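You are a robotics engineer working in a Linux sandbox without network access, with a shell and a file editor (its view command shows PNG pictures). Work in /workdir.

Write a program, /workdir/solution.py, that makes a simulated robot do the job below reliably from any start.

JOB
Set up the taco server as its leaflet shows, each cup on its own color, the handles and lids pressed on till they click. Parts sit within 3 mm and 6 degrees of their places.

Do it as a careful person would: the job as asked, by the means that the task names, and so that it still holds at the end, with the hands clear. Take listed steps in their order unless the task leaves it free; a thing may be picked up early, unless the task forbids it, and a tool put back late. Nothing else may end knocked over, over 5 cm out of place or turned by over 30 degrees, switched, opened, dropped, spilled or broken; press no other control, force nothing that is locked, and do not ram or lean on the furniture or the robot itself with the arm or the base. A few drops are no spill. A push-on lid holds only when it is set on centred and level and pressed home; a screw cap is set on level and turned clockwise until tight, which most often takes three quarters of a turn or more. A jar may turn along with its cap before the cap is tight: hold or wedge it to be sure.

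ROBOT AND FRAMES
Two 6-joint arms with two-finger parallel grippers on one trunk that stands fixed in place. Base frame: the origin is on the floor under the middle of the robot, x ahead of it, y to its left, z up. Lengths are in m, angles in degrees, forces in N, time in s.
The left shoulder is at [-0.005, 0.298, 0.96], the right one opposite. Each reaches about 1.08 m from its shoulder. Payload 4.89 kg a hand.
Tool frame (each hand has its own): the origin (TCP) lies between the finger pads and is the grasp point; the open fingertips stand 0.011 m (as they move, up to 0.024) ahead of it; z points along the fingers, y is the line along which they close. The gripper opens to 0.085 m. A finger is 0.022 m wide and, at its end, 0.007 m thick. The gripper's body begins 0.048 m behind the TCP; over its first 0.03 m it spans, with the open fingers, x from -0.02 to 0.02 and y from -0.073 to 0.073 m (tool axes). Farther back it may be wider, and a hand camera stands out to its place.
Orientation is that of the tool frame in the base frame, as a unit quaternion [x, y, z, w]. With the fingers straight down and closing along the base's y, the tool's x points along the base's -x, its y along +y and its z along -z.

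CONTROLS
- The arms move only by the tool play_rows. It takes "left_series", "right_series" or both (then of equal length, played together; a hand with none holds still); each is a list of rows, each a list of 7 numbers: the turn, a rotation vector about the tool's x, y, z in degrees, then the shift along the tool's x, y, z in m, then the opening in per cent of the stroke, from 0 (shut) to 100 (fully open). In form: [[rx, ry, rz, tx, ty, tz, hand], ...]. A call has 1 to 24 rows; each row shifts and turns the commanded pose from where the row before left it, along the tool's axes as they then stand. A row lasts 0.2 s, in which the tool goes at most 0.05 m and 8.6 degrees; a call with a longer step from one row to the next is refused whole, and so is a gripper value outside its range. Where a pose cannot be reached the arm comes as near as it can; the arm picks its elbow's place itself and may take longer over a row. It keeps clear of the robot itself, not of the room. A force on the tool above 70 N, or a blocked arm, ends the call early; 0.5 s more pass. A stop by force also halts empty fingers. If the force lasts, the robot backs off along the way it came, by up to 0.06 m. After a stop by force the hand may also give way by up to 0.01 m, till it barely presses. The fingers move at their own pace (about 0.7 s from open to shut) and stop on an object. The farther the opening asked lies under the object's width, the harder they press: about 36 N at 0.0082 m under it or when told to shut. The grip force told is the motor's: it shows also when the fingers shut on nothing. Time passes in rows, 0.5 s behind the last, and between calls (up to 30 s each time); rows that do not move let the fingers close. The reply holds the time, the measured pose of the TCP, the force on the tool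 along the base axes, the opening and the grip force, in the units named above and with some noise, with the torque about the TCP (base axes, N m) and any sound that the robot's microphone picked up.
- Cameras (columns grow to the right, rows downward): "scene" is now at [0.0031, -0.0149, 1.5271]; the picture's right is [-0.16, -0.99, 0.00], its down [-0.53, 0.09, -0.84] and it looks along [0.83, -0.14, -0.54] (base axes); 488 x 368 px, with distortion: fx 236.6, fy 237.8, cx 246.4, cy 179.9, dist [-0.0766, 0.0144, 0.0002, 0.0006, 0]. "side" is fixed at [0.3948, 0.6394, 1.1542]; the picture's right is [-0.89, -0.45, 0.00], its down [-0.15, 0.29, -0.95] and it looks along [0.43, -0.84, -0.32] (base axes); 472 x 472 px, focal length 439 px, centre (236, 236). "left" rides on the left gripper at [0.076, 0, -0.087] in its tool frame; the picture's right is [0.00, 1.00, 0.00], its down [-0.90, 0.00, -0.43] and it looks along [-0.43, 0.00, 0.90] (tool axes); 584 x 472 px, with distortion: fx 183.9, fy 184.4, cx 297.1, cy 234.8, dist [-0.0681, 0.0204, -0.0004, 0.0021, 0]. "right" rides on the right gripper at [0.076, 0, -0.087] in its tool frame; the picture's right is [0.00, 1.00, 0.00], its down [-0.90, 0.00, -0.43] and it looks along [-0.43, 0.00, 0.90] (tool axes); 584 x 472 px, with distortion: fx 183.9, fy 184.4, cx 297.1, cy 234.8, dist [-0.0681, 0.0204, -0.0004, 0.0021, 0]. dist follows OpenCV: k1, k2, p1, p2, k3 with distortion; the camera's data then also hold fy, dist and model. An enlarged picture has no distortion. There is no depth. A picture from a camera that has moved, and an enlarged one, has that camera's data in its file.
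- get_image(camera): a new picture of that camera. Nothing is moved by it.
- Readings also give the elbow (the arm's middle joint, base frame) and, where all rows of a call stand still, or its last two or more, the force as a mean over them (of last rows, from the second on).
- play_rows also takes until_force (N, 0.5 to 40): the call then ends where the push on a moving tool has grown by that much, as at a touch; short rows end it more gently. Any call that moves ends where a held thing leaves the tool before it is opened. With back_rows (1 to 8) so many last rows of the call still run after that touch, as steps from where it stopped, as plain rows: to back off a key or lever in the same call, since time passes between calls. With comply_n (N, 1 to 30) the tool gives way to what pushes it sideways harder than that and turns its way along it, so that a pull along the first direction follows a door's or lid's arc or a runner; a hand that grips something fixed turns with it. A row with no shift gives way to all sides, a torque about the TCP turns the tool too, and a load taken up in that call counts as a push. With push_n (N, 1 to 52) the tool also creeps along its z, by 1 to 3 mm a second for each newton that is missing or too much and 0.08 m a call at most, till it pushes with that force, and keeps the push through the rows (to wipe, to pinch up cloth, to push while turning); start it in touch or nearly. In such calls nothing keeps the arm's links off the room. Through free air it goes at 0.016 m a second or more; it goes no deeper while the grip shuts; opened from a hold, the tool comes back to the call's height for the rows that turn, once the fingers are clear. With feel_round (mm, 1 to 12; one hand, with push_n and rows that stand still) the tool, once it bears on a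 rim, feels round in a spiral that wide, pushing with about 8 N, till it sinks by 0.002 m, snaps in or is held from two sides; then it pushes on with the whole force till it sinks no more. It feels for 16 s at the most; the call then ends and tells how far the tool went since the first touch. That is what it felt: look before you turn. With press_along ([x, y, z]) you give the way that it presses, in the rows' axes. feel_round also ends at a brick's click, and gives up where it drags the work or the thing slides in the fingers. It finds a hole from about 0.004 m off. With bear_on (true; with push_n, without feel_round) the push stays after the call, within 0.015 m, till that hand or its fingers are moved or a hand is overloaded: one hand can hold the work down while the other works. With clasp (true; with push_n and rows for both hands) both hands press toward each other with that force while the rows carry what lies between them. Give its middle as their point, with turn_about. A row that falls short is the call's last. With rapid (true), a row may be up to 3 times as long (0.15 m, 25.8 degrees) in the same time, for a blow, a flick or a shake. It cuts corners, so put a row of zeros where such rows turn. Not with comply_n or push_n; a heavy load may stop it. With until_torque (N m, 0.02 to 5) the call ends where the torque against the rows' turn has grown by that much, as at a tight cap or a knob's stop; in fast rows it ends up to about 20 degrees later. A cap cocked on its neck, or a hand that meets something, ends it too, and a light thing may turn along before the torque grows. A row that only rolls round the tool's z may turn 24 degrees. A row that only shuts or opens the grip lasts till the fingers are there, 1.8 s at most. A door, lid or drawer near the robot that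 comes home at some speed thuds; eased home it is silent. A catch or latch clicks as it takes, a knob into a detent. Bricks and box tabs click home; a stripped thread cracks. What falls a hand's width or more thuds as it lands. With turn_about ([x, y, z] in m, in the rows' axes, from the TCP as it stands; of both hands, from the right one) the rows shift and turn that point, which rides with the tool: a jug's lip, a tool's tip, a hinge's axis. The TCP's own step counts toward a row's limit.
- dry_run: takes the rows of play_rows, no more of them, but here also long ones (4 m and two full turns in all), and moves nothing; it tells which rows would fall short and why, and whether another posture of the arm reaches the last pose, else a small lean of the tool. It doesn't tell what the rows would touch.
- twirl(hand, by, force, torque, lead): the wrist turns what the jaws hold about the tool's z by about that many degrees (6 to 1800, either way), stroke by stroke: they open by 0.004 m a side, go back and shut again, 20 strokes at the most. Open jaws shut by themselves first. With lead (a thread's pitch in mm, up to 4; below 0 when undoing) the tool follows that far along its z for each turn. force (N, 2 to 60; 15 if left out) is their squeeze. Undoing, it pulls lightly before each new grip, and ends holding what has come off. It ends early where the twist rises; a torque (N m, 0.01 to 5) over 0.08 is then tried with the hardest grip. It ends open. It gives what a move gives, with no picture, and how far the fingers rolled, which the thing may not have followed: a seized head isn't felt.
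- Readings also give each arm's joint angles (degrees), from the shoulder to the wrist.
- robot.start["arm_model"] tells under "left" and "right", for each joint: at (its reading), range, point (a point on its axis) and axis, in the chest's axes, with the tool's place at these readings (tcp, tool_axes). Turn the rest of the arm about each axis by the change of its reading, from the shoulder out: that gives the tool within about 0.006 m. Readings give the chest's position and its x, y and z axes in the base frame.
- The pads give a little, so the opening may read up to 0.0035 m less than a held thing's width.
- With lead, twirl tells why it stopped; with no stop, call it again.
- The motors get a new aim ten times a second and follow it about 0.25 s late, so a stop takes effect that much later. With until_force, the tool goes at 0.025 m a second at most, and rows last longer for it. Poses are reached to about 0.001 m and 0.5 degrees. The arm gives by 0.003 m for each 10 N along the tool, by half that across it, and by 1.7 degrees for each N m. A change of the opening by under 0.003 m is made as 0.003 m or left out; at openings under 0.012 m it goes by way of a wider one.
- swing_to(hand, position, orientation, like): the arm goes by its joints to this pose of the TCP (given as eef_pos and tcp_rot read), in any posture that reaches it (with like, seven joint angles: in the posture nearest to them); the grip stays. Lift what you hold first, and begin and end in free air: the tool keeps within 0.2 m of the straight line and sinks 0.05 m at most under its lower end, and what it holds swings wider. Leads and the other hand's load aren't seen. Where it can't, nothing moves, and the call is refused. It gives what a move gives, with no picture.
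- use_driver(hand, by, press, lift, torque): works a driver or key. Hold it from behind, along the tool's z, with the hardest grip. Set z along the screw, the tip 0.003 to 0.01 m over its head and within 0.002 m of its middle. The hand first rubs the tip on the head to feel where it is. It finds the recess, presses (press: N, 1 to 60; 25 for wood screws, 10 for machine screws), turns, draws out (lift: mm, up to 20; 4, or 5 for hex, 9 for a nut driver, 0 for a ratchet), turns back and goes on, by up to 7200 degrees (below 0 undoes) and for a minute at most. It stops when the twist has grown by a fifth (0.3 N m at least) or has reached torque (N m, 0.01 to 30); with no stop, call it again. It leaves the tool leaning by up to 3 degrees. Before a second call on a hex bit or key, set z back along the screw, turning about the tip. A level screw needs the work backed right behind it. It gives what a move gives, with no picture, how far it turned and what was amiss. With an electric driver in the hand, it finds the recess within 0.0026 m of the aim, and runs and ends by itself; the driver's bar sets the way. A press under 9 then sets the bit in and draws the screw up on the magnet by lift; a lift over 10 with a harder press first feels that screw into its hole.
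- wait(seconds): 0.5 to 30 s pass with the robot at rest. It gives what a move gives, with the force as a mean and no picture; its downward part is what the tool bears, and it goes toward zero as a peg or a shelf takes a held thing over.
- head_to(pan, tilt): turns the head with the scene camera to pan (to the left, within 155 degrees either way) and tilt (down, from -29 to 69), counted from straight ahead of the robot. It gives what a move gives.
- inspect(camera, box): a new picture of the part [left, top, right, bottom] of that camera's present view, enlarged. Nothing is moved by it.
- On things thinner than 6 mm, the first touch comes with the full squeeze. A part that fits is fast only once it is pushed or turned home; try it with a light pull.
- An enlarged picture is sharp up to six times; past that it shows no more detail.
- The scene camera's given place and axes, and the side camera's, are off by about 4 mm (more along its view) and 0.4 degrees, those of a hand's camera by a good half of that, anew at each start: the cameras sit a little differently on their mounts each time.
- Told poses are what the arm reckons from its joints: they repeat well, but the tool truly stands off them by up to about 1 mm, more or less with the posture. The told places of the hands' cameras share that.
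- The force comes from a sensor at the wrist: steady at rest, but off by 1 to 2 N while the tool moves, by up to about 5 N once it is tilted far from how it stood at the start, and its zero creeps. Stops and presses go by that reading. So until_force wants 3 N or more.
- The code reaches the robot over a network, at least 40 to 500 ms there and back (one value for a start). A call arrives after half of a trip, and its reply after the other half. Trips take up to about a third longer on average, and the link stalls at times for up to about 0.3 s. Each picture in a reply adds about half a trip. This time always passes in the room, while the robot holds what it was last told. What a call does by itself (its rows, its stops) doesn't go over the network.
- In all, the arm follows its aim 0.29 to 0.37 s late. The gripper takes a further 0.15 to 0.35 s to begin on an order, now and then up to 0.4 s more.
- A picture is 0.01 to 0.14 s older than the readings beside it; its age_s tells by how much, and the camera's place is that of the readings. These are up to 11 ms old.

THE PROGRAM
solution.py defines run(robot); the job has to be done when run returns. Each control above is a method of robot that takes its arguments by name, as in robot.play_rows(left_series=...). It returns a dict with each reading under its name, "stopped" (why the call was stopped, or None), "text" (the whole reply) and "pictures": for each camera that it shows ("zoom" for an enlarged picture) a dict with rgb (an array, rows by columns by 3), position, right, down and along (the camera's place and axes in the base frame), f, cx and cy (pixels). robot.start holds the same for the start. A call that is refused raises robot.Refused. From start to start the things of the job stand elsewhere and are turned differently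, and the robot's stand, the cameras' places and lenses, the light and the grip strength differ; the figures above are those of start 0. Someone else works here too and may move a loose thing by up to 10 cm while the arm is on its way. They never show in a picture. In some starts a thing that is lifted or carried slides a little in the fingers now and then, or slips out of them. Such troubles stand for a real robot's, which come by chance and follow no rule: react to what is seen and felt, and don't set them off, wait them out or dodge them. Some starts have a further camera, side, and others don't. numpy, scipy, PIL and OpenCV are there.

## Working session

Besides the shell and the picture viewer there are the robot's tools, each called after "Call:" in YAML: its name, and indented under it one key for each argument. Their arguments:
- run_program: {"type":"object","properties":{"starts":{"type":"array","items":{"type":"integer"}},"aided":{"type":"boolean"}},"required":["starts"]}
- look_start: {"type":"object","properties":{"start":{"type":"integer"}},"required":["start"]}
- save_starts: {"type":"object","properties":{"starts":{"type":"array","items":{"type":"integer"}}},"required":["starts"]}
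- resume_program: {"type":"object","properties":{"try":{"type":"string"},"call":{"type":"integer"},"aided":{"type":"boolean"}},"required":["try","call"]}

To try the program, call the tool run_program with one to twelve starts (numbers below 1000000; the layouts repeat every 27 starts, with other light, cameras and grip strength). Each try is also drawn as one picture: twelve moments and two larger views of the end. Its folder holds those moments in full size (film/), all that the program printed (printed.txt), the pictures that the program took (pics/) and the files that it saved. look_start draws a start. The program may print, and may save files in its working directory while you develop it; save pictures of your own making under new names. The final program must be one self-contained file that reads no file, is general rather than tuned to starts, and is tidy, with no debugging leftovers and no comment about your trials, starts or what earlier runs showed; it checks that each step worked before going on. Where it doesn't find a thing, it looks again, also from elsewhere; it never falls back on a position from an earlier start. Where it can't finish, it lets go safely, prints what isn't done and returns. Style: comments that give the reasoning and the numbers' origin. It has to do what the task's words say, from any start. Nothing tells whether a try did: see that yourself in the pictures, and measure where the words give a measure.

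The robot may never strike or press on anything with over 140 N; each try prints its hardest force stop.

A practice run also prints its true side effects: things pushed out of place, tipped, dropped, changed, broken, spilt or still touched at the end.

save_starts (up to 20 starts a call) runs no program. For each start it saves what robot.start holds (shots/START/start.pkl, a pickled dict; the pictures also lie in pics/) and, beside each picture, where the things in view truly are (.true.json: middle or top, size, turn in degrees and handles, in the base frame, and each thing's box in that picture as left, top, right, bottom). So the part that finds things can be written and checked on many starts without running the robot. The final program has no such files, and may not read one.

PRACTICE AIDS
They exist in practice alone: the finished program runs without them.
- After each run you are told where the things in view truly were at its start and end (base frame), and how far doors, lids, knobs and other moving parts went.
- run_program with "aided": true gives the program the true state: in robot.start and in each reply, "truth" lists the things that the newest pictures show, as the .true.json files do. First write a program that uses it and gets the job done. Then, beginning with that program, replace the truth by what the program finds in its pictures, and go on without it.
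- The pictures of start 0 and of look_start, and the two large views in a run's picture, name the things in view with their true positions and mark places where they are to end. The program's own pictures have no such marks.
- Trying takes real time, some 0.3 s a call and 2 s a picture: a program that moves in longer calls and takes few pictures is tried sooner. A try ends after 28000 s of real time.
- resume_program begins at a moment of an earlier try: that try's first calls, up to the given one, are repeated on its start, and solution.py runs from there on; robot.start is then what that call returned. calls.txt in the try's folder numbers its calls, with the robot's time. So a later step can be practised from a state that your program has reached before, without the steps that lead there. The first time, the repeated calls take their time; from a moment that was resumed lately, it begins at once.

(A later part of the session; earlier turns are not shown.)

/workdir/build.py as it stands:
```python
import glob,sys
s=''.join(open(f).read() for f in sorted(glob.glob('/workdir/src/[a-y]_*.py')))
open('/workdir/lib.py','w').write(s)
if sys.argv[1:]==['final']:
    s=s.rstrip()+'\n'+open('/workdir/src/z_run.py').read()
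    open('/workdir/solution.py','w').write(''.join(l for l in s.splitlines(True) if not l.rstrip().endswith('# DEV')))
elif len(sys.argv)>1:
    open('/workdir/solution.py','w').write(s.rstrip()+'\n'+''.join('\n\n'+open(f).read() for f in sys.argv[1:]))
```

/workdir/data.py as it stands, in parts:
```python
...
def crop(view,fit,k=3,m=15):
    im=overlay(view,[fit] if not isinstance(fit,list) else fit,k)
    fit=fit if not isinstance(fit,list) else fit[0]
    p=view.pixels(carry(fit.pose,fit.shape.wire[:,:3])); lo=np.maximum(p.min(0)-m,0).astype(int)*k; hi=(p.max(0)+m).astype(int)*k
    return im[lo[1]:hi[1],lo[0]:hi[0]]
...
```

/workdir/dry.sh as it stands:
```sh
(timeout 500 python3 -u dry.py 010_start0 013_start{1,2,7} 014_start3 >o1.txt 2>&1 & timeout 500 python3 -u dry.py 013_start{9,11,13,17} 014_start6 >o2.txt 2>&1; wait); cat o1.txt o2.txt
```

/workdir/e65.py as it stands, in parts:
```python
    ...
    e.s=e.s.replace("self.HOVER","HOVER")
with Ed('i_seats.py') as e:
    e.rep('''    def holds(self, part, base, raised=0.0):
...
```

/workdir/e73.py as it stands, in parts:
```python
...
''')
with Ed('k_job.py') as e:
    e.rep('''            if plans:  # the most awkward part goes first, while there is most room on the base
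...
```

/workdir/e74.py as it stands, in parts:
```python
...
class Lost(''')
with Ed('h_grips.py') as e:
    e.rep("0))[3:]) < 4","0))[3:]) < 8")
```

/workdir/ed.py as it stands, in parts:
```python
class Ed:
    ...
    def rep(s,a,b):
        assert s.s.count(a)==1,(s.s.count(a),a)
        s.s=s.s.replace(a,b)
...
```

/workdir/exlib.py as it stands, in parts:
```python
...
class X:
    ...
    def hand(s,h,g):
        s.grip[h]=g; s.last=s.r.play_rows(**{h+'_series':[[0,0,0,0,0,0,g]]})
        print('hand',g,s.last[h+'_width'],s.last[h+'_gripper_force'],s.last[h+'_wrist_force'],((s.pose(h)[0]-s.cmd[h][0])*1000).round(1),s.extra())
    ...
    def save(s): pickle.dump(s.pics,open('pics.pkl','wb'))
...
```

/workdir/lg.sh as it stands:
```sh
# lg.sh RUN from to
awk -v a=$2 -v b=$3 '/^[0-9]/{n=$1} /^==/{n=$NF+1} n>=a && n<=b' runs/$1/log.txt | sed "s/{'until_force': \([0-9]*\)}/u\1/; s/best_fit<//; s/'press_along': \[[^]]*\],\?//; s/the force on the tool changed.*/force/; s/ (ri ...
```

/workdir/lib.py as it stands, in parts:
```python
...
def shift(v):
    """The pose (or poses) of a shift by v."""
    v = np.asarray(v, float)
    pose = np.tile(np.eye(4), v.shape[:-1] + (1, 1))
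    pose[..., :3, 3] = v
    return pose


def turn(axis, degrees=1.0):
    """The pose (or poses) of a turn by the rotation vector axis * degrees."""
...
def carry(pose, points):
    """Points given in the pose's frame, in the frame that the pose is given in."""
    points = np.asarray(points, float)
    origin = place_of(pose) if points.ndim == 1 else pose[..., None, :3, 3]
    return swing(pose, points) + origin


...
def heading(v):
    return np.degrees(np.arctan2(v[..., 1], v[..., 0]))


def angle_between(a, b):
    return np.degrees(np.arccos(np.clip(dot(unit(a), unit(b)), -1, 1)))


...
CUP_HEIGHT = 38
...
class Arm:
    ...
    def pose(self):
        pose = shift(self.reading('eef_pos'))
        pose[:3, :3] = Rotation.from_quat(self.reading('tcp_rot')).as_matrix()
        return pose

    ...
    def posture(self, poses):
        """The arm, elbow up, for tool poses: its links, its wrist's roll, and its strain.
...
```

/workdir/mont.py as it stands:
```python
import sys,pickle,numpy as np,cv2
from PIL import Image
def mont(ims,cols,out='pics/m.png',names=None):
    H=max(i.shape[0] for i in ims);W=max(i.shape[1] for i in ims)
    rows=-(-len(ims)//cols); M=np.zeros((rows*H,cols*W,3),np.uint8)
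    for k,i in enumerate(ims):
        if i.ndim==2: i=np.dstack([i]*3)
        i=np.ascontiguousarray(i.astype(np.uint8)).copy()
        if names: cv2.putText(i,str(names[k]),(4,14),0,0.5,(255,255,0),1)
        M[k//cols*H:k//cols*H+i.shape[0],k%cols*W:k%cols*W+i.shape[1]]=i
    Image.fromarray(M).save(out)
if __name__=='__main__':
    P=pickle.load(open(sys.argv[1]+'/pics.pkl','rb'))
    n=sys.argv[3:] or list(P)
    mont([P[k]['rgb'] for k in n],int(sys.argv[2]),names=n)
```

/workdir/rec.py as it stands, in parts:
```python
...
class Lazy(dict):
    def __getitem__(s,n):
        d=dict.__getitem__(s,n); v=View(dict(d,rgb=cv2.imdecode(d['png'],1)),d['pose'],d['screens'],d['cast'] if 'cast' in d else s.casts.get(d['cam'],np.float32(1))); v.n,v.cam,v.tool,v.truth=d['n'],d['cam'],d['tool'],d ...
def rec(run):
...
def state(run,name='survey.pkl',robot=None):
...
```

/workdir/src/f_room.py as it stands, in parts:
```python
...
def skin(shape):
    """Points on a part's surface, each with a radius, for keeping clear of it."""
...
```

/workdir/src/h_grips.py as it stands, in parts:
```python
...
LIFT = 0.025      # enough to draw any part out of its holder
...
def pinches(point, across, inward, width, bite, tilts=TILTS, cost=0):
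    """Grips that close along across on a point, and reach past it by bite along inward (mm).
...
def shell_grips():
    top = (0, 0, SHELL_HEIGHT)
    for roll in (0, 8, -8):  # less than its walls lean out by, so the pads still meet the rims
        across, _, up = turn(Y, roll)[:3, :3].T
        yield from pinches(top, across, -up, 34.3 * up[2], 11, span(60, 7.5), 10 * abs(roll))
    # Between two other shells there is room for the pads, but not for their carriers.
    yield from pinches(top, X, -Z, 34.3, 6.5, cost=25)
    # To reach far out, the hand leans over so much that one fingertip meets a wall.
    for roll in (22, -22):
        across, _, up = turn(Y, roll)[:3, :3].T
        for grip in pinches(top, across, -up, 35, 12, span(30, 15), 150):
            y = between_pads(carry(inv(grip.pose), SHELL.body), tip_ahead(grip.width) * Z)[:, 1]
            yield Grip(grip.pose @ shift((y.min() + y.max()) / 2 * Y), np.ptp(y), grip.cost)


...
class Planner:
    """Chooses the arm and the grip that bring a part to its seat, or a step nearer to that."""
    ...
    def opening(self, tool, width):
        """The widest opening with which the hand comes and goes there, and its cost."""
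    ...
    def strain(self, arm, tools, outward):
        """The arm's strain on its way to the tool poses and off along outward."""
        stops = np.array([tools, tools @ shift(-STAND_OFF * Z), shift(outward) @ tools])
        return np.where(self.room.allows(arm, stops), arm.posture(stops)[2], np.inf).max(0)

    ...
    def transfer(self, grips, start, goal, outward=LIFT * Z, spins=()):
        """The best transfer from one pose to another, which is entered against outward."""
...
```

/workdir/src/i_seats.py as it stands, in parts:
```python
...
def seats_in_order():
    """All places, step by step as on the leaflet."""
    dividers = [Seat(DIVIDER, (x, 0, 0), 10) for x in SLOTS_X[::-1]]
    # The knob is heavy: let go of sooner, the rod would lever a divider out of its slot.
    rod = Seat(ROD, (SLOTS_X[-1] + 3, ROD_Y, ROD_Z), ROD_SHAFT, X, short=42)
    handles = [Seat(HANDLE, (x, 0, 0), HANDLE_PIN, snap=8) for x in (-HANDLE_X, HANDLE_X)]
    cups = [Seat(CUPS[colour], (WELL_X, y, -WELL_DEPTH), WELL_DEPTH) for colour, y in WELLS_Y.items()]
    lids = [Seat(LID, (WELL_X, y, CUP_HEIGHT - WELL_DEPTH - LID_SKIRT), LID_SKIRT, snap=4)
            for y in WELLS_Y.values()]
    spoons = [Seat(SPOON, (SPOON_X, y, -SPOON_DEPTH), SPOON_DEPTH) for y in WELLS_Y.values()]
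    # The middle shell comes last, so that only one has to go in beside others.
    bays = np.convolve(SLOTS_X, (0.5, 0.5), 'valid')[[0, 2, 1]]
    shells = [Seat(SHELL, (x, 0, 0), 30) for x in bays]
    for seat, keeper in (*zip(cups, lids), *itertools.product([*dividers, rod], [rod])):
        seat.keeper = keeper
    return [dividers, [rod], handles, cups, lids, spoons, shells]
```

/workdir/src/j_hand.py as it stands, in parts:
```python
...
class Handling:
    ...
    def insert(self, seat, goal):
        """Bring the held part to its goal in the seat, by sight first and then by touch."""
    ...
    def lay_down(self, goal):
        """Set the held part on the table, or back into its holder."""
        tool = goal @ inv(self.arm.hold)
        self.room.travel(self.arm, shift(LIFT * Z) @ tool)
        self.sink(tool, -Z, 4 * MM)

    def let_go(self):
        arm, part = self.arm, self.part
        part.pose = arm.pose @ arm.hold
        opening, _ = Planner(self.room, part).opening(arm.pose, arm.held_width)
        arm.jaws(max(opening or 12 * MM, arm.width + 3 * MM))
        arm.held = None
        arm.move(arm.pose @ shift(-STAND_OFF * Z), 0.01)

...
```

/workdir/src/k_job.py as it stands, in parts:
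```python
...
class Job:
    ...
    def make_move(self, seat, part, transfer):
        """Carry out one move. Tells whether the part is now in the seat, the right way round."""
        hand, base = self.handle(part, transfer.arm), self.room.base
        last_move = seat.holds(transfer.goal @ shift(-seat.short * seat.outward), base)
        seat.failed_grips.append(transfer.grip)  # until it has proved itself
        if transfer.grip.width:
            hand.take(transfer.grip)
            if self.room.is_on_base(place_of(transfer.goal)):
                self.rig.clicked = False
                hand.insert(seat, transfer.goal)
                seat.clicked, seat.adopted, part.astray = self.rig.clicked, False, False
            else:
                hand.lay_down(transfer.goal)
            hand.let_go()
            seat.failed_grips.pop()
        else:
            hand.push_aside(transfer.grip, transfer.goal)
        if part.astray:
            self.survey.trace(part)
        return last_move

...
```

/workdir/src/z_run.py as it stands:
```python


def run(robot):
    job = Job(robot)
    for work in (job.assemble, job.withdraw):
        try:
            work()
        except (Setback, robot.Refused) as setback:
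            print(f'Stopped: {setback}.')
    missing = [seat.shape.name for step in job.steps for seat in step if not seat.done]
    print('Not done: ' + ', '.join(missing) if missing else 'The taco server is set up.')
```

```bash
cd /workdir && grep 'misfit shell' runs/037_start56/log.txt | head -8; grep -n '^50[0-4]' runs/037_start56/calls.txt | cut -c1-200; cat rec.py | head -40; for f in runs/0[23]*/log.txt; do awk -v f=$f '/^== /{k=$2} k=="shell" && /until_force.: 3.5/ && /r 1[0-9] /{print f, $7,$8,$9,$11,$12,$13,$16,$17}' $f | tail -1; done | cut -c6- | tr -d '[],' | head -40
```

```text
   misfit shell [ 0.  0. -0.] 0.0
   misfit shell [ 0.1 -0.3  0.4] 0.3
   misfit shell [-0. -0. -0.] 0.0
   misfit shell [ 0.5 -0.7 -0.4] 0.2
   misfit shell [0. 0. 0.] 0.0
   misfit shell [-0.  -0.7 -0.3] 0.3
   misfit shell [ 0.5 -0.7 -0.5] 0.3
   misfit shell [-0.  -0.7 -0.4] 0.4
500:500 1006.3 s inspect
501:501 1008.3 s play_rows
502:502 1011.8 s play_rows
503:503 1013.2 s play_rows
504:504 1015.4 s play_rows
import pickle,glob,sys
exec(open('/workdir/lib.py').read()); exec(open('/workdir/viz.py').read()); exec(open('/workdir/dev_log.py').read())
from mont import mont
np.set_printoptions(precision=2,suppress=True,linewidth=200)
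class Lazy(dict):
    def __getitem__(s,n):
        d=dict.__getitem__(s,n); v=View(dict(d,rgb=cv2.imdecode(d['png'],1)),d['pose'],d['screens'],d['cast'] if 'cast' in d else s.casts.get(d['cam'],np.float32(1))); v.n,v.cam,v.tool,v.truth=d['n'],d['cam'],d['tool'],d['truth']; return v
def rec(run):
    import os
    files=sorted(glob.glob(f'/workdir/runs/{run}/views*.pkl'))
    if files:
        V=Lazy(); V.casts={}; sp='/workdir/shots/%s/start.pkl'%run.split('start')[1]
        if os.path.exists(sp):
            class R_: start=pickle.load(open(sp,'rb'))
            r=Rig(R_); V.casts={c.name:c.cast for c in (r.head,r.arms[0].camera,r.arms[1].camera)}
        for f in files:
            f=open(f,'rb')
            while f.peek(1): d=pickle.load(f); V[d['n']]=d
        return V,pickle.load(open(f'/workdir/runs/{run}/rec.pkl','rb'))['fits']
    D=pickle.load(open(f'/workdir/runs/{run}/rec.pkl','rb')); V={}
    for d in D['views']:
        v=View(d,d['pose'],d['screens']); v.n,v.cam,v.tool,v.truth=d['n'],d['cam'],d['tool'],d['truth']; V[v.n]=v
    return V,D['fits']
def state(run,name='survey.pkl',robot=None):
    s=undump(f'/workdir/runs/{run}/{name}',robot)
    for p in s.room.parts: p.skin=skin(p.shape)
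    if not hasattr(s.room,'low'): s.room.low=s.room.top&False
    for a in s.rig.arms: a.aim=getattr(a,'aim',a.pose)
    r=s.room
    for p in r.parts: p.astray=getattr(p,'astray',False)
    if not hasattr(r,'front'):
        c=r.cells[r.top]; r.strange=r.top&False; r.roof=np.zeros(r.top.shape)
        n=-r.walls[1][1]; r.put_front(c[np.argmin(c@n)]+FRONT_FIX*n,n)
        r.front=r.front@shift(carry(inv(r.front),r.base.middle)*Y)
        r.strange=ndimage.binary_opening(r.top&~r.bare&~r.low&(r.distance_from(r.parts)>0.06),iterations=4)&(r.cells[...,1]>r.base.middle[1]+.4)
    if hasattr(s,'survey'): s.survey.missed=getattr(s.survey,'missed',set())
    for st in getattr(s,'steps',()):
        for q in st: q.failed_grips=getattr(q,'failed_grips',[])
    return s
FRONT_FIX=.008
023_start1/log.txt 0.7395 -0.3121 0.8291 -1.1 -0.2 2.7 2.5 
023_start11/log.txt 0.7602 -0.3227 0.832 0.3 -0.2 0.5 1.5 
023_start5/log.txt 0.7337 -0.3246 0.8288 0.4 -0.5 0.4 1.8 
023_start7/log.txt 0.7643 -0.2838 0.8336 -0.1 -1.1 0.7 3.7 
033_start45/log.txt 0.7519 -0.315 0.8261 -1.1 -0.7 0.9 1.7 
033_start46/log.txt 0.7252 -0.2845 0.831 -1.0 -0.9 2.4 2.3 
033_start67/log.txt 0.7137 -0.3557 0.833 0.0 0.5 0.4 2.7 
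033_start86/log.txt 0.7403 -0.281 0.8339 0.2 -0.4 0.1 2.2 
033_start92/log.txt 0.7598 -0.3219 0.8333 -0.6 0.4 0.7 1.9 
034_start45/log.txt 0.7519 -0.3144 0.8264 -0.5 -1.0 0.6 2.5 
034_start54/log.txt 0.776 -0.2628 0.8315 -0.1 -1.2 -0.3 2.9 
034_start56/log.txt 0.752 -0.3276 0.8277 1.2 0.8 0.6 2.0 
037_start45/log.txt 0.7516 -0.2707 0.8322 -1.4 -1.3 0.3 3.2 
037_start56/log.txt 0.7522 -0.2826 0.8313 0.8 0.6 -0.1 3.0 crash
037_start71/log.txt 0.7314 -0.2767 0.8317 0.9 -0.7 0.3 2.4 
```

```bash
cd /workdir && cat > t73.py <<'EOF'
# t73.py RUN n...: the recorded views side by side
from rec import *
V,F=rec(sys.argv[1]); ims=[cv2.imdecode(dict.__getitem__(V,int(n))['png'],1) for n in sys.argv[2:]]
ims=[cv2.resize(i,(int(i.shape[1]*420/i.shape[0]),420)) for i in ims]
cv2.imwrite('/tmp/o.png',np.hstack(ims)[...,::-1])
EOF
python3 t73.py 037_start56 499 505; grep -n "give" src/*.py | head; sed -n '/^def shell_shape/,/return shape/p' src/b_shapes.py
```

```text
src/a_head.py:106:    """Points given in the pose's frame, in the frame that the pose is given in."""
src/a_head.py:130:    """Every combination of the values given for each axis, one a row."""
src/b_shapes.py:49:        self.give = 0.0           # how far it rocks aside, without harm, in its place
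src/b_shapes.py:346:    shape.brittle, shape.give = True, 1.2 * MM
src/c_vision.py:84:        """Which points, given in the camera's frame, are in sight, and their array indices."""
src/c_vision.py:182:    """The edges that one view shows near a wire model at a given pose."""
src/c_vision.py:222:    along the given axes; a tiny one keeps that motion out of the fit. The edges
src/d_search.py:54:    spread holds six widths (three shifts, three turns) along the given axes.
src/f_room.py:49:        return np.c_[carry(self.pose, self.skin[:, :3]), self.skin[:, 3] - self.shape.give * self.seated]
src/j_hand.py:60:        # The pads give by up to 3.5 mm.
def shell_shape():
    """The origin lies under the middle of the fold, which runs along y."""
    shape = Shape('shell')
    shape.alike.append(turn(Z, 180))
    shape.edge(shell_rim(np.linspace(0, 360, 73)))
    walls = []
    for side in (1, -1):
        shape.edge(shell_rim(side * np.linspace(40, 140, 15), inset=2.2))
        flanks = swing(turn(Y, (12, -12)), -side * X)
        shape.edge(line((0, -54, 10), (0, 54, 10), 14), side * 10.1, flanks, only=2)  # the fold
        walls.append(shift(10 * MM * Z) @ turn(Y, side * 10.5) @ shift(side * 8.2 * MM * X))
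    rim = carry(inv(walls[0]), shell_rim(np.linspace(14, 82, 12)) * MM) - MM
    shape.blinds = [(wall, [[(-0.1 * MM, -y, -6 * MM), (0.1 * MM, y, z)] for _, y, z in rim])
                    for wall in walls]
    shape.twins += [a @ inv(b) for a, b in (walls, walls[::-1])]  # one wall taken for the other
    shape.solid((-12, -60, 0), (12, 60, 25))
    shape.solid((-16, -45, 25), (16, 45, 44))
    shape.solid((-17, -25, 44), (17, 25, SHELL_HEIGHT))
    shape.patch('corn', [(0, 0, 25), (0, 50, 10), (0, -50, 10), (11, 0, 42), (-11, 0, 42),
                         (0, 28, 20), (0, -28, 20)])
    rim = shell_rim(np.linspace(-90, 90, 91))
    shape.flesh.extend(np.linspace(rim, rim * (1, -1, 1), 31))
    shape.brittle, shape.give = True, 1.2 * MM
    shape.rest(8)  # in its rack
    shape.rest(0)
    shape.rest(7.5, Y, 79.5, fallen=True)
    return shape
```

View /tmp/o.png

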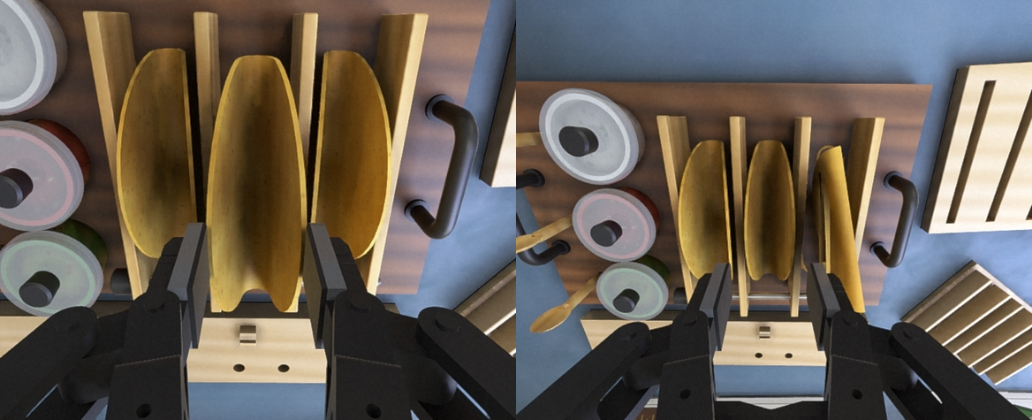

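```bash
cd /workdir && cat > e76.py <<'EOF'
from ed import Ed
with Ed('i_seats.py') as e:
    e.rep('''has to go in beside others.
''','''has to go in beside others. Shells are
    # let go of just over the base: the fingers would crack the rims of those beside them.
''')
    e.rep("(x, 0, 0), 30) for x in bays","(x, 0, 0), 30, short=3) for x in bays")
with Ed('h_grips.py') as e:
    e.rep('''    yield from pinches(top, X, -Z, 34.3, 6.5, cost=25)
''','''    for bite, cost in ((6.5, 25), (4.5, 60)):
        yield from pinches(top, X, -Z, 34.3, bite, cost=cost)
''')
with Ed('f_room.py') as e:
    e.rep('''        return np.c_[carry(self.pose, self.skin[:, :3]), self.skin[:, 3] - self.shape.give * self.seated]
''','''        give = self.shape.give * self.seated  # sideways only: from above it is given a wider berth
        return np.c_[carry(self.pose, self.skin[:, :3]) + 2 * give * Z, self.skin[:, 3] - give]
''')
with Ed('k_job.py') as e:
    e.rep('''                hand.insert(seat, transfer.goal)
                seat.clicked, seat.adopted, part.astray = self.rig.clicked, False, False
            else:
                hand.lay_down(transfer.goal)
            hand.let_go()
''','''                hand.insert(seat, transfer.goal)
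                seat.clicked, seat.adopted, part.astray = self.rig.clicked, False, False
                hand.let_go(seat.short * seat.outward[2])
            else:
                hand.lay_down(transfer.goal)
                hand.let_go()
''')
with Ed('j_hand.py') as e:
    e.rep('''    def let_go(self):
        arm, part = self.arm, self.part
        part.pose = arm.pose @ arm.hold
''','''    def let_go(self, gap=0.0):
        """Open no wider than there is room for, and back off. The part settles by the gap under it."""
        arm, part = self.arm, self.part
        part.pose = shift(-gap * Z) @ arm.pose @ arm.hold
''')
EOF
python3 e76.py; python3 build.py; grep '^>>' runs/037_start55/log.txt | tail -5; ls runs/037_start55/job*.pkl | tr '\n' ' ' | sed 's/runs.037_start55.//g'; cat > t74.py <<'EOF'
from rec import *
for n,name,k in ((225,'white cup',0),(791,'red cup',1)):
    job=state('037_start55',f'job{n}.pkl'); room=job.room
    print([(p.shape.name,p.middle) for p in room.parts if p.shape.name in('leaflet','lid') or 'cup' in p.shape.name],room.walls)
    part=[p for p in room.parts if p.shape.name==name][0]; seat=job.steps[3][k]; arm=job.rig.arms[0]
    print(part.pose,part.astray)
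    pl=Planner(room,part,seat); G0=list(pinches((0, 0, CUP_HEIGHT), Y, -Z, 54, 16, np.arange(33,90,5.5)))
    G=[g._replace(pose=turn(Z,a)@g.pose) for a in np.arange(0,360,7.2) for g in G0]
    takes=part.pose@np.array([g.pose for g in G]); ok=np.isfinite(pl.strain(arm,takes,LIFT*Z)); re=np.isfinite(arm.posture(takes)[2])
    for i in np.flatnonzero(re):
        t=takes[i]; o=pl.opening(t,G[i].width)
        if t[2,0]>0: print('t%.0f h%.0f %s c%s'%(angle_between(t[:3,2],-Z),heading(t[:3,2]),'ok' if ok[i] else '-',o[1]),end='|')
    print()
EOF
python3 t74.py | cut -c1-1500
```

```text
>> handle tilt 0 at [ 0.998 -0.455  0.766] seat(r w10 t8>7 c12) 0s
>> handle tilt 0 at [ 0.942 -0.246  0.772] seat(r w10 t8>8 c4) 0s
>> white cup tilt 0 at [ 1.051 -0.734  0.759] seat(r w54 t44>44 c66) 1s
>> red cup tilt 0 at [ 1.107 -0.609  0.759] seat(r w54 t44>44 c105) 1s
>> green cup tilt 0 at [ 0.743 -0.654  0.759] seat(r w54 t0>0 c1) 1s
job101.pkl job1035.pkl job1097.pkl job1171.pkl job119.pkl job1233.pkl job1295.pkl job1381.pkl job1443.pkl job145.pkl job1462.pkl job1463.pkl job169.pkl job192.pkl job194.pkl job225.pkl job268.pkl job311.pkl job378.pkl job449.pkl job46.pkl job48.pkl job492.pkl job535.pkl job602.pkl job64.pkl job657.pkl job66.pkl job712.pkl job719.pkl job791.pkl job82.pkl job84.pkl job875.pkl job949.pkl job99.pkl [('leaflet', array([1.1 , 0.16, 0.87])), ('leaflet', array([ 1.14, -0.34,  0.87])), ('white cup', array([ 1.14, -0.75,  0.76])), ('red cup', array([ 1.11, -0.61,  0.76])), ('green cup', array([ 0.74, -0.65,  0.76])), ('lid', array([ 0.88, -0.62,  0.75])), ('lid', array([ 0.68, -0.55,  0.75])), ('lid', array([ 0.79, -0.55,  0.75]))] [(array([ 0.92, -0.82,  0.  ]), array([0., 1., 0.])), (array([ 1.28, -0.06,  0.  ]), array([-1.,  0.,  0.]))]
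[[-0.87  0.49 -0.    1.14]
 [-0.49 -0.87  0.   -0.75]
 [-0.    0.    1.    0.74]
 [ 0.    0.    0.    1.  ]] True

[('leaflet', array([1.1 , 0.16, 0.87])), ('leaflet', array([ 1.14, -0.34,  0.87])), ('green cup', array([ 0.74, -0.65,  0.76])), ('lid', array([ 0.79, -0.55,  0.75])), ('lid', array([ 0.88, -0.62,  0.75])), ('lid', array([ 0.68, -0.55,  0.75])), ('white cup', array([ 1.13, -0.74,  0.77])), ('red cup', array([ 1.1 , -0.57,  0.76]))] [(array([ 0.92, -0.82,  0.  ]), array([0., 1., 0.])), (array([ 1.28, -0.06,  0.  ]), array([-1.,  0.,  0.]))]
[[ 0.92 -0.4  -0.    1.1 ]
 [ 0.4   0.92 -0.   -0.57]
 [ 0.    0.    1.    0.74]
 [ 0.    0.    0.    1.  ]] True
t50 h-34 - cinf|t55 h-34 - cinf|t61 h-34 - cinf|t44 h-27 - cinf|t50 h-27 - cinf|t55 h-27 - cinf|t61 h-27 - cinf|t39 h-5 ok cinf|t44 h-5 ok cinf|t50 h-5 ok cinf|t55 h-5 - cinf|t39 h2 ok cinf|t44 h2 ok cinf|t50 h2 ok cinf|t55 h2 - cinf|t61 h2 - cinf|t66 h2 - cinf|t72 h2 - cinf|t39 h9 ok cinf|t44 h9 ok cinf|t50 h9 ok cinf|t55 h9 - cinf|t61 h9 - cinf|t66 h9 - cinf|t72 h9 - cinf|t44 h16 ok cinf|t50 h16 ok cinf|t55 h16 - cinf|t61 h16 - cinf|t66 h16 - cinf|t50 h23 - cinf|t55 h23 - cinf|t61 h23 - cinf|
```

```bash
cd /workdir && ls runs/037_start55/film/ | tail -4; python3 -c "
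from PIL import Image; import glob
im=Image.open('runs/037_start55/film.png'); print(im.size); w,h=im.size; im.crop((0,int(h*.55),w,h)).resize((1100,int(1100*h*.45/w))).save('/tmp/o.png')"
```

```text
08_2097s.png
09_2616s.png
10_3583s.png
11_4009s.png
(1280, 1000)
```

View /tmp/o.png

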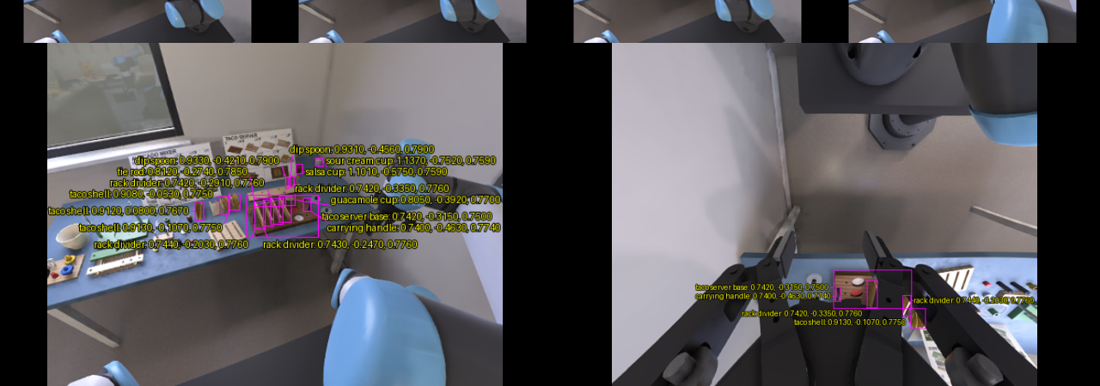

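```bash
cd /workdir && bash lg.sh 037_start71 146 150 130; echo; bash lg.sh 037_start71 201 205 130; echo; bash lg.sh 037_start45 183 193 130 | grep -v "fit base\|divider"; echo; bash lg.sh 037_start45 293 300 130
```

```text
147 r 4 10.0 [.9716, -.1251, .7995] F [1.6, -.3, -.1] w .0848 .1 
148 r 4 10.0 u10 [1.0006, -.1164, .7596] F [1.2, -.8, -.4] w .0848 .0 
149 r 1 74.8 [1.0005, -.1164, .76] F [.9, -.9, .2] w .0741 3.7 
150 r 5 74.8 [1.0002, -.1164, .785] F [1.8, -.3, -1.5] w .064 .1 stopped in row 5: the held thing left the tool 
!! Trying again: the handle did not come along.

202 r 4 25.6 [.9976, -.377, .8145] F [.3, -.2, -.3] w .022 .1 
203 r 4 25.6 u10 [1.0106, -.3769, .7666] F [.9, -.3, -.1] w .022 .1 
204 r 1 .0 [1.0105, -.3769, .7667] F [.7, -.4, -.1] w .0099 36.1 
205 r 5 .0 [1.0108, -.3768, .7919] F [.5, -.3, -.8] w .0 28.9 stopped in row 5: the held thing left the tool 
!! Trying again: the handle did not come along.

183 r 24 74.8 [.7476, -.4501, .8339] F [.3, -.5, -.1] w .074 29.1 
184 r 4 74.8 [.7467, -.4502, .8035] F [.2, .0, .1] w .074 29.1 
 fit handle sight .78 [40, 0] [-.1 .1 -0. 0. 0. 0. ]
 fit handle sight .82 [42, 0] [-.2 .2 -.5 .3 .4 .2]
187 r 2 74.8 [.7467, -.4507, .7966] F [.6, .0, -.2] w .074 29.0 
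188 r 7 74.8 u6 [.7469, -.4505, .7904] F [.9, -.2, -.2] w .074 29.0 stopped in row 4: force
189 r 5 74.8 {'push_n': 14, 'feel_round': 3} [.7425, -.4512, .7781] F [-.9, .0, 9.6] w .074 28.4 [.56, -.28, 6.44]
 to go -1.4
190 r 1 9.3 [.7425, -.4512, .7782] F [.5, -.4, .6] w .0776 .0 
191 r 7 9.3 [.7458, -.4169, .8104] F [.3, -.4, -.1] w .0776 .1 
 fit handle is_home .24 [48, 0] [-0. .2 -0. -0. 0. .1]
 fit handle is_home .31 [48, 0] [ .1 2.1 -.2 -.6 .1 1.3]
!! Trying again: the handle is not in its place.

293 r 5 .0 [.6809, -.3891, .891] F [-.3, -.9, .4] w .0 26.6 
== lid 293
>> lid tilt 0 at [ .735 -.649 .75 ] seat(r w18 t0>0 c0) 1s
 misfit lid [-0. 0. 0.] .0
294 r 14 39.3 [.7345, -.6493, .8237] F [-.7, -.8, .6] w .034 .1 
 fit lid look .88 [57] [-.2 .1 -0. 0. 0. -0. ]
 fit lid look .88 [57] [-.3 .2 -0. 0. 0. -0. ]
296 r 4 34.6 [.7345, -.6493, .8237] F [-1.0, -.9, .7] w .03 .1 
297 r 4 34.6 u10 [.7345, -.6483, .7736] F [-.8, -1.0, .9] w .03 .1 
298 r 1 8.8 [.7345, -.6483, .7736] F [-.9, -.8, 1.1] w .008 .1 
299 r 1 34.6 [.7345, -.6483, .7736] F [-.7, -.8, 1.1] w .03 .1 
300 r 6 34.6 [.7342, -.6484, .823] F [-.7, -.9, .4] w .03 .0 
!! Trying again: the jaws missed the lid.
```

```bash
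cd /workdir && grep -n "^189" runs/037_start45/log.txt | cut -c1-330; grep -A4 "handle is not in its" runs/037_start45/log.txt | cut -c1-100; bash lg.sh 037_start45 215 232 130 | grep -v "fit base\|divider\|rod"
```

```text
487:189 r 5 74.8 {'push_n': 14, 'press_along': [-0.6852856901632256, -0.0032239840981370805, 0.7282672097410715], 'feel_round': 3} [0.7425, -0.4512, 0.7781] F [-0.9, 0.0, 9.6] w 0.074 28.4   [0.56, -0.28, 6.44]
!! Trying again: the handle is not in its place.
194 r 20 90.3  [0.7674, -0.5376, 0.9096] F [-1.3, -1.2, 0.2] w 0.0776 0.1   
196 r 10 90.3  [0.8453, -0.507, 0.8823] F [0.2, -0.9, 1.3] w 0.0776 0.1   
198 r 8 90.3  [0.8452, -0.4275, 0.884] F [0.5, -0.3, 1.1] w 0.0776 0.0   
200 r 8 90.3  [0.7673, -0.3971, 0.9112] F [-0.2, -0.9, 0.1] w 0.0776 0.0   
== handle 214
 misfit handle [ .2 -.2 1.4] .5
215 r 10 9.3 [.7979, -.4665, .9055] F [-1.1, -1.0, .6] w .0776 .1 
 fit handle is_home .69 [36, 55] [-.1 -.1 -.2 -0. -.1 0. ]
 fit handle is_home .69 [36, 55] [-0. -.2 -.3 -.3 -.2 .1]
 misfit handle [ 0. -.3 1.2] .5
218 r 9 .0 [.7406, -.4646, .8314] F [-.7, -.9, .7] w .0 26.5 
219 r 8 .0 u6 [.7411, -.4647, .8233] F [-.3, -.8, 2.2] w .0 23.7 stopped in row 6: force
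220 r 8 .0 {'push_n': 15, } [.741, -.4648, .8224] F [-3.6, -.7, 15.7] w .0 23.9 [-2.85, -.63, 13.4]
221 r 8 .0 {'push_n': 25, } [.7407, -.4647, .8214] F [-5.8, -.3, 23.9] w .0 23.7 snap [-5.01, -.71, 22.98]
222 r 5 .0 [.7404, -.4644, .8801] F [-.2, -1.0, .2] w .0 26.2 
223 r 9 .0 [.8004, -.3175, .9404] F [-.9, -1.1, .2] w .0 26.1 
== white cup 225
>> white cup tilt 0 at [ .651 -.711 .758] seat(r w54 t11>11 c4) 1s
 misfit white cup [ 0. -0. -0.] .0
226 r 19 82.1 [.6435, -.7042, .8319] F [-.7, -.9, .1] w .0704 .1 
 fit white cup look .91 [66] [-.4 .1 .1 -0. -0. 0. ]
 fit white cup look .92 [66] [-.5 .2 .1 -0. -0. 0. ]
228 r 4 77.4 [.6426, -.704, .8321] F [-.9, -.9, .6] w .0664 .0 
229 r 4 77.4 u10 [.6497, -.71, .7834] F [-1.1, -.9, .6] w .0664 .1 
230 r 1 58.0 [.6497, -.7099, .7836] F [-1.0, -.8, .5] w .0536 2.6 
231 r 5 58.0 [.6497, -.7099, .8083] F [-.8, -1.1, -1.2] w .0536 19.5 
232 r 17 58.0 [.6809, -.3888, .8148] F [-1.0, -.6, -.3] w .0536 19.2 
 fit white cup sight .78 [57, 25] [ .1 .4 0. -0. -0. -0. ]
 fit white cup sight .79 [57, 25] [-.1 .6 .2 0. 0. -0. ]
```

```bash
cd /workdir && python3 build.py && bash dry.sh 2>&1 | cut -c1-200 | tr '\n' ';' && python3 build.py dev_log.py dev_job.py
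```

```text
010_start0 313 117 1835 25s;013_start1 295 115 1642 16s;013_start2 304 116 1713 25s;013_start7 308 116 1806 23s;014_start3 295 115 1630 17s;013_start9 305 116 1726 26s;013_start11 363 117 1836 42s;013_start13 307 115 1928 17s;013_start17 307 116 1757 24s;014_start6 296 115 1636 16s;
```

Call:
run_program:
  starts: [57,139,60,61,62,63]
  aided: true

```text
start 57: the program ran to its end; ended at 943 s after 466 calls; force stops 0; side effects: none; picture: runs/038_start57/film.png
truly, at the start (base frame, m): taco server base middle [0.737, -0.317, 0.75], turned -94.0 degrees; rack divider middle [0.72, -0.006, 0.77], turned -90.0 degrees; rack divider middle [0.72, -0.042, 0.77], turned -90.0 degrees; rack divider middle [0.72, -0.078, 0.77], turned -90.0 degrees; rack divider middle [0.72, -0.114, 0.77], turned -90.0 degrees; taco shell middle [0.748, 0.064, 0.767], turned 89.0 degrees; taco shell middle [0.922, -0.033, 0.775], turned -97.0 degrees; taco shell middle [0.916, -0.086, 0.775], turned -97.0 degrees; tie rod middle [0.916, -0.332, 0.766], turned 174.0 degrees; guacamole cup middle [0.67, -0.714, 0.759], turned 102.0 degrees; dip spoon middle [0.95, -0.396, 0.79], turned -96.0 degrees; salsa cup middle [0.954, -0.533, 0.759], turned -174.0 degrees; dip spoon middle [0.946, -0.43, 0.79], turned -96.0 degrees; sour cream cup middle [0.792, -0.646, 0.759], turned -7.0 degrees; dip spoon middle [0.942, -0.465, 0.79], turned -96.0 degrees; carrying handle middle [0.968, -0.222, 0.771], turned -6.0 degrees
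truly, at the end (base frame, m): taco server base middle [0.737, -0.317, 0.75], turned -94.0 degrees; rack divider middle [0.736, -0.337, 0.776], turned -94.0 degrees; rack divider middle [0.739, -0.293, 0.776], turned -94.0 degrees; rack divider middle [0.742, -0.249, 0.776], turned -94.0 degrees; rack divider middle [0.745, -0.205, 0.776], turned -94.0 degrees; taco shell middle [0.74, -0.272, 0.787], turned 86.0 degrees; taco shell middle [0.743, -0.227, 0.787], turned -94.0 degrees; taco shell middle [0.738, -0.315, 0.787], turned -93.0 degrees; tie rod middle [0.809, -0.279, 0.785], turned -4.0 degrees; guacamole cup middle [0.797, -0.397, 0.77], turned 154.0 degrees; dip spoon middle [0.665, -0.432, 0.791], turned -94.0 degrees; salsa cup middle [0.732, -0.393, 0.77], turned -161.0 degrees; dip spoon middle [0.729, -0.437, 0.791], turned -94.0 degrees; sour cream cup middle [0.669, -0.388, 0.77], turned 13.0 degrees; dip spoon middle [0.793, -0.44, 0.791], turned -94.0 degrees; carrying handle middle [0.747, -0.169, 0.774], turned -94.0 degrees
466 ALL DONE |

start 139: the program ran to its end; ended at 964 s after 474 calls; force stops 0; side effects: none; picture: runs/038_start139/film.png
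truly, at the start (base frame, m): taco server base middle [0.733, -0.266, 0.75], turned -87.0 degrees; rack divider middle [0.706, 0.072, 0.77], turned -75.0 degrees; rack divider middle [0.715, 0.037, 0.77], turned -75.0 degrees; rack divider middle [0.725, 0.002, 0.77], turned -75.0 degrees; rack divider middle [0.734, -0.033, 0.77], turned -75.0 degrees; taco shell middle [0.911, 0.072, 0.775], turned -92.0 degrees; taco shell middle [0.909, 0.018, 0.775], turned -92.0 degrees; taco shell middle [0.906, -0.036, 0.775], turned -92.0 degrees; tie rod middle [0.891, -0.296, 0.766], turned 179.0 degrees; guacamole cup middle [0.725, -0.568, 0.759], turned 124.0 degrees; dip spoon middle [0.93, -0.357, 0.79], turned -91.0 degrees; salsa cup middle [0.93, -0.527, 0.759], turned -121.0 degrees; dip spoon middle [0.929, -0.392, 0.79], turned -91.0 degrees; sour cream cup middle [0.821, -0.486, 0.759], turned 11.0 degrees; dip spoon middle [0.929, -0.427, 0.79], turned -91.0 degrees; carrying handle middle [0.933, -0.182, 0.771], turned -1.0 degrees
truly, at the end (base frame, m): taco server base middle [0.727, -0.267, 0.75], turned -85.0 degrees; rack divider middle [0.729, -0.287, 0.776], turned -85.0 degrees; rack divider middle [0.725, -0.243, 0.776], turned -85.0 degrees; rack divider middle [0.721, -0.199, 0.776], turned -84.0 degrees; rack divider middle [0.716, -0.156, 0.776], turned -84.0 degrees; taco shell middle [0.717, -0.176, 0.787], turned -84.0 degrees; taco shell middle [0.727, -0.265, 0.787], turned -84.0 degrees; taco shell middle [0.723, -0.22, 0.787], turned -84.0 degrees; tie rod middle [0.792, -0.219, 0.785], turned 5.0 degrees; guacamole cup middle [0.799, -0.337, 0.77], turned 119.0 degrees; dip spoon middle [0.674, -0.393, 0.791], turned -85.0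 degrees; salsa cup middle [0.735, -0.343, 0.77], turned -114.0 degrees; dip spoon middle [0.738, -0.386, 0.791], turned -85.0 degrees; sour cream cup middle [0.671, -0.349, 0.77], turned 12.0 degrees; dip spoon middle [0.802, -0.38, 0.791], turned -85.0 degrees; carrying handle middle [0.713, -0.12, 0.774], turned -84.0 degrees
193 white cup is not where it was. | 474 ALL DONE |

start 60: the program ran to its end; ended at 1140 s after 518 calls; force stops 0; side effects: none; picture: runs/038_start60/film.png
truly, at the start (base frame, m): taco server base middle [0.741, -0.327, 0.75], turned -94.0 degrees; rack divider middle [0.667, -0.001, 0.77], turned -83.0 degrees; rack divider middle [0.671, -0.037, 0.77], turned -83.0 degrees; rack divider middle [0.675, -0.072, 0.77], turned -83.0 degrees; rack divider middle [0.68, -0.108, 0.77], turned -83.0 degrees; taco shell middle [0.839, 0.002, 0.775], turned -60.0 degrees; taco shell middle [0.931, 0.082, 0.767], turned -89.0 degrees; taco shell middle [0.893, -0.091, 0.775], turned -60.0 degrees; tie rod middle [0.888, -0.333, 0.766], turned -179.0 degrees; guacamole cup middle [0.645, -0.589, 0.759], turned -171.0 degrees; dip spoon middle [0.929, -0.392, 0.79], turned -89.0 degrees; salsa cup middle [0.986, -0.553, 0.759], turned -151.0 degrees; dip spoon middle [0.929, -0.427, 0.79], turned -89.0 degrees; sour cream cup middle [0.747, -0.558, 0.759], turned 82.0 degrees; dip spoon middle [0.93, -0.462, 0.79], turned -89.0 degrees; carrying handle middle [0.926, -0.217, 0.771], turned 1.0 degrees
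truly, at the end (base frame, m): taco server base middle [0.738, -0.328, 0.75], turned -94.0 degrees; rack divider middle [0.737, -0.347, 0.776], turned -94.0 degrees; rack divider middle [0.74, -0.303, 0.776], turned -94.0 degrees; rack divider middle [0.742, -0.26, 0.776], turned -93.0 degrees; rack divider middle [0.745, -0.216, 0.776], turned -93.0 degrees; taco shell middle [0.741, -0.281, 0.787], turned -94.0 degrees; taco shell middle [0.743, -0.237, 0.787], turned -93.0 degrees; taco shell middle [0.738, -0.326, 0.787], turned -94.0 degrees; tie rod middle [0.809, -0.29, 0.785], turned -4.0 degrees; guacamole cup middle [0.798, -0.408, 0.77], turned -123.0 degrees; dip spoon middle [0.667, -0.443, 0.791], turned -94.0 degrees; salsa cup middle [0.734, -0.403, 0.77], turned -146.0 degrees; dip spoon middle [0.731, -0.447, 0.791], turned -94.0 degrees; sour cream cup middle [0.67, -0.399, 0.77], turned 89.0 degrees; dip spoon middle [0.795, -0.451, 0.791], turned -93.0 degrees; carrying handle middle [0.748, -0.18, 0.774], turned -94.0 degrees
120 tie rod needs another grip. | 129 tie rod did not come along. | 282 held thing left tool. | 518 ALL DONE |

start 61: the program ran to its end; ended at 1348 s after 609 calls; force stops 0; side effects: none; picture: runs/038_start61/film.png
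truly, at the start (base frame, m): taco server base middle [0.765, -0.33, 0.75], turned -90.0 degrees; rack divider middle [0.704, -0.013, 0.77], turned -87.0 degrees; rack divider middle [0.706, -0.049, 0.77], turned -87.0 degrees; rack divider middle [0.709, -0.085, 0.77], turned -87.0 degrees; rack divider middle [0.711, -0.121, 0.77], turned -87.0 degrees; taco shell middle [0.72, 0.057, 0.767], turned -100.0 degrees; taco shell middle [0.882, -0.064, 0.775], turned -93.0 degrees; taco shell middle [0.879, -0.118, 0.775], turned -93.0 degrees; tie rod middle [0.922, -0.388, 0.766], turned -173.0 degrees; guacamole cup middle [0.673, -0.688, 0.759], turned -71.0 degrees; dip spoon middle [0.969, -0.442, 0.79], turned -83.0 degrees; salsa cup middle [0.816, -0.601, 0.759], turned -42.0 degrees; dip spoon middle [0.974, -0.477, 0.79], turned -83.0 degrees; sour cream cup middle [0.819, -0.728, 0.759], turned 79.0 degrees; dip spoon middle [0.978, -0.512, 0.79], turned -83.0 degrees; carrying handle middle [1.062, -0.111, 0.747], turned 92.0 degrees
truly, at the end (base frame, m): taco server base middle [0.763, -0.33, 0.75], turned -90.0 degrees; rack divider middle [0.763, -0.349, 0.776], turned -90.0 degrees; rack divider middle [0.763, -0.306, 0.776], turned -90.0 degrees; rack divider middle [0.764, -0.262, 0.776], turned -90.0 degrees; rack divider middle [0.763, -0.218, 0.776], turned -91.0 degrees; taco shell middle [0.763, -0.328, 0.787], turned -90.0 degrees; taco shell middle [0.763, -0.239, 0.787], turned -90.0 degrees; taco shell middle [0.763, -0.283, 0.787], turned -90.0 degrees; tie rod middle [0.832, -0.288, 0.785], turned 0.0 degrees; guacamole cup middle [0.827, -0.406, 0.77], turned -72.0 degrees; dip spoon middle [0.826, -0.45, 0.791], turned -90.0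 degrees; salsa cup middle [0.763, -0.406, 0.77], turned -24.0 degrees; dip spoon middle [0.762, -0.45, 0.791], turned -90.0 degrees; sour cream cup middle [0.699, -0.405, 0.77], turned 104.0 degrees; dip spoon middle [0.698, -0.45, 0.791], turned -90.0 degrees; carrying handle middle [0.762, -0.478, 0.774], turned 90.0 degrees
178 handle needs another grip. | 189 jaws missed handle. | 218 jaws missed handle. | 247 jaws missed handle. | 277 jaws missed handle. | 609 ALL DONE |

start 62: the program ran to its end; ended at 1000 s after 511 calls; force stops 0; side effects: none; picture: runs/038_start62/film.png
truly, at the start (base frame, m): taco server base middle [0.728, -0.337, 0.75], turned -95.0 degrees; rack divider middle [0.685, 0.024, 0.77], turned -91.0 degrees; rack divider middle [0.684, -0.012, 0.77], turned -91.0 degrees; rack divider middle [0.683, -0.048, 0.77], turned -91.0 degrees; rack divider middle [0.683, -0.084, 0.77], turned -91.0 degrees; taco shell middle [0.908, 0.079, 0.767], turned -81.0 degrees; taco shell middle [0.879, -0.047, 0.775], turned -85.0 degrees; taco shell middle [0.884, -0.101, 0.775], turned -85.0 degrees; tie rod middle [0.911, -0.354, 0.766], turned 172.0 degrees; guacamole cup middle [0.824, -0.58, 0.759], turned 142.0 degrees; dip spoon middle [0.942, -0.419, 0.79], turned -99.0 degrees; salsa cup middle [0.982, -0.597, 0.759], turned 178.0 degrees; dip spoon middle [0.937, -0.454, 0.79], turned -99.0 degrees; sour cream cup middle [0.668, -0.674, 0.759], turned -163.0 degrees; dip spoon middle [0.932, -0.489, 0.79], turned -99.0 degrees; carrying handle middle [0.926, -0.159, 0.765], turned -91.0 degrees
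truly, at the end (base frame, m): taco server base middle [0.728, -0.337, 0.75], turned -95.0 degrees; rack divider middle [0.727, -0.357, 0.776], turned -95.0 degrees; rack divider middle [0.73, -0.313, 0.776], turned -95.0 degrees; rack divider middle [0.734, -0.269, 0.776], turned -95.0 degrees; rack divider middle [0.737, -0.226, 0.776], turned -95.0 degrees; taco shell middle [0.735, -0.248, 0.787], turned -95.0 degrees; taco shell middle [0.728, -0.335, 0.787], turned -95.0 degrees; taco shell middle [0.732, -0.291, 0.787], turned -95.0 degrees; tie rod middle [0.801, -0.301, 0.785], turned -5.0 degrees; guacamole cup middle [0.786, -0.418, 0.77], turned -171.0 degrees; dip spoon middle [0.654, -0.452, 0.791], turned -94.0 degrees; salsa cup middle [0.722, -0.413, 0.77], turned -165.0 degrees; dip spoon middle [0.718, -0.457, 0.791], turned -95.0 degrees; sour cream cup middle [0.658, -0.408, 0.77], turned -145.0 degrees; dip spoon middle [0.782, -0.463, 0.791], turned -95.0 degrees; carrying handle middle [0.741, -0.19, 0.774], turned -95.0 degrees
89 held thing left tool. | 242 held thing left tool. | 511 ALL DONE |

start 63: the program ran to its end; ended at 892 s after 471 calls; force stops 0; side effects: none; picture: runs/038_start63/film.png
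truly, at the start (base frame, m): taco server base middle [0.743, -0.318, 0.75], turned -94.0 degrees; rack divider middle [0.738, 0.008, 0.77], turned -107.0 degrees; rack divider middle [0.728, -0.027, 0.77], turned -107.0 degrees; rack divider middle [0.718, -0.061, 0.77], turned -107.0 degrees; rack divider middle [0.707, -0.096, 0.77], turned -107.0 degrees; taco shell middle [0.944, 0.079, 0.767], turned -41.0 degrees; taco shell middle [0.892, -0.055, 0.775], turned -90.0 degrees; taco shell middle [0.892, -0.109, 0.775], turned -90.0 degrees; tie rod middle [0.929, -0.346, 0.766], turned -179.0 degrees; guacamole cup middle [0.691, -0.67, 0.759], turned -34.0 degrees; dip spoon middle [0.971, -0.405, 0.79], turned -89.0 degrees; salsa cup middle [0.917, -0.576, 0.759], turned -72.0 degrees; dip spoon middle [0.972, -0.44, 0.79], turned -89.0 degrees; sour cream cup middle [0.803, -0.64, 0.759], turned -177.0 degrees; dip spoon middle [0.973, -0.475, 0.79], turned -89.0 degrees; carrying handle middle [0.894, -0.187, 0.747], turned 168.0 degrees
truly, at the end (base frame, m): taco server base middle [0.743, -0.317, 0.75], turned -94.0 degrees; rack divider middle [0.741, -0.337, 0.776], turned -94.0 degrees; rack divider middle [0.744, -0.294, 0.776], turned -94.0 degrees; rack divider middle [0.748, -0.249, 0.776], turned -94.0 degrees; rack divider middle [0.751, -0.206, 0.776], turned -94.0 degrees; taco shell middle [0.749, -0.227, 0.787], turned 86.0 degrees; taco shell middle [0.743, -0.315, 0.787], turned -94.0 degrees; taco shell middle [0.746, -0.272, 0.787], turned -94.0 degrees; tie rod middle [0.814, -0.28, 0.785], turned -4.0 degrees; guacamole cup middle [0.802, -0.397, 0.77], turned 20.0 degrees; dip spoon middle [0.734, -0.436, 0.791], turned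 -91.0 degrees; salsa cup middle [0.738, -0.393, 0.77], turned -67.0 degrees; dip spoon middle [0.67, -0.432, 0.791], turned -94.0 degrees; sour cream cup middle [0.674, -0.388, 0.77], turned -161.0 degrees; dip spoon middle [0.797, -0.442, 0.791], turned -94.0 degrees; carrying handle middle [0.732, -0.465, 0.774], turned 86.0 degrees
471 ALL DONE |
```

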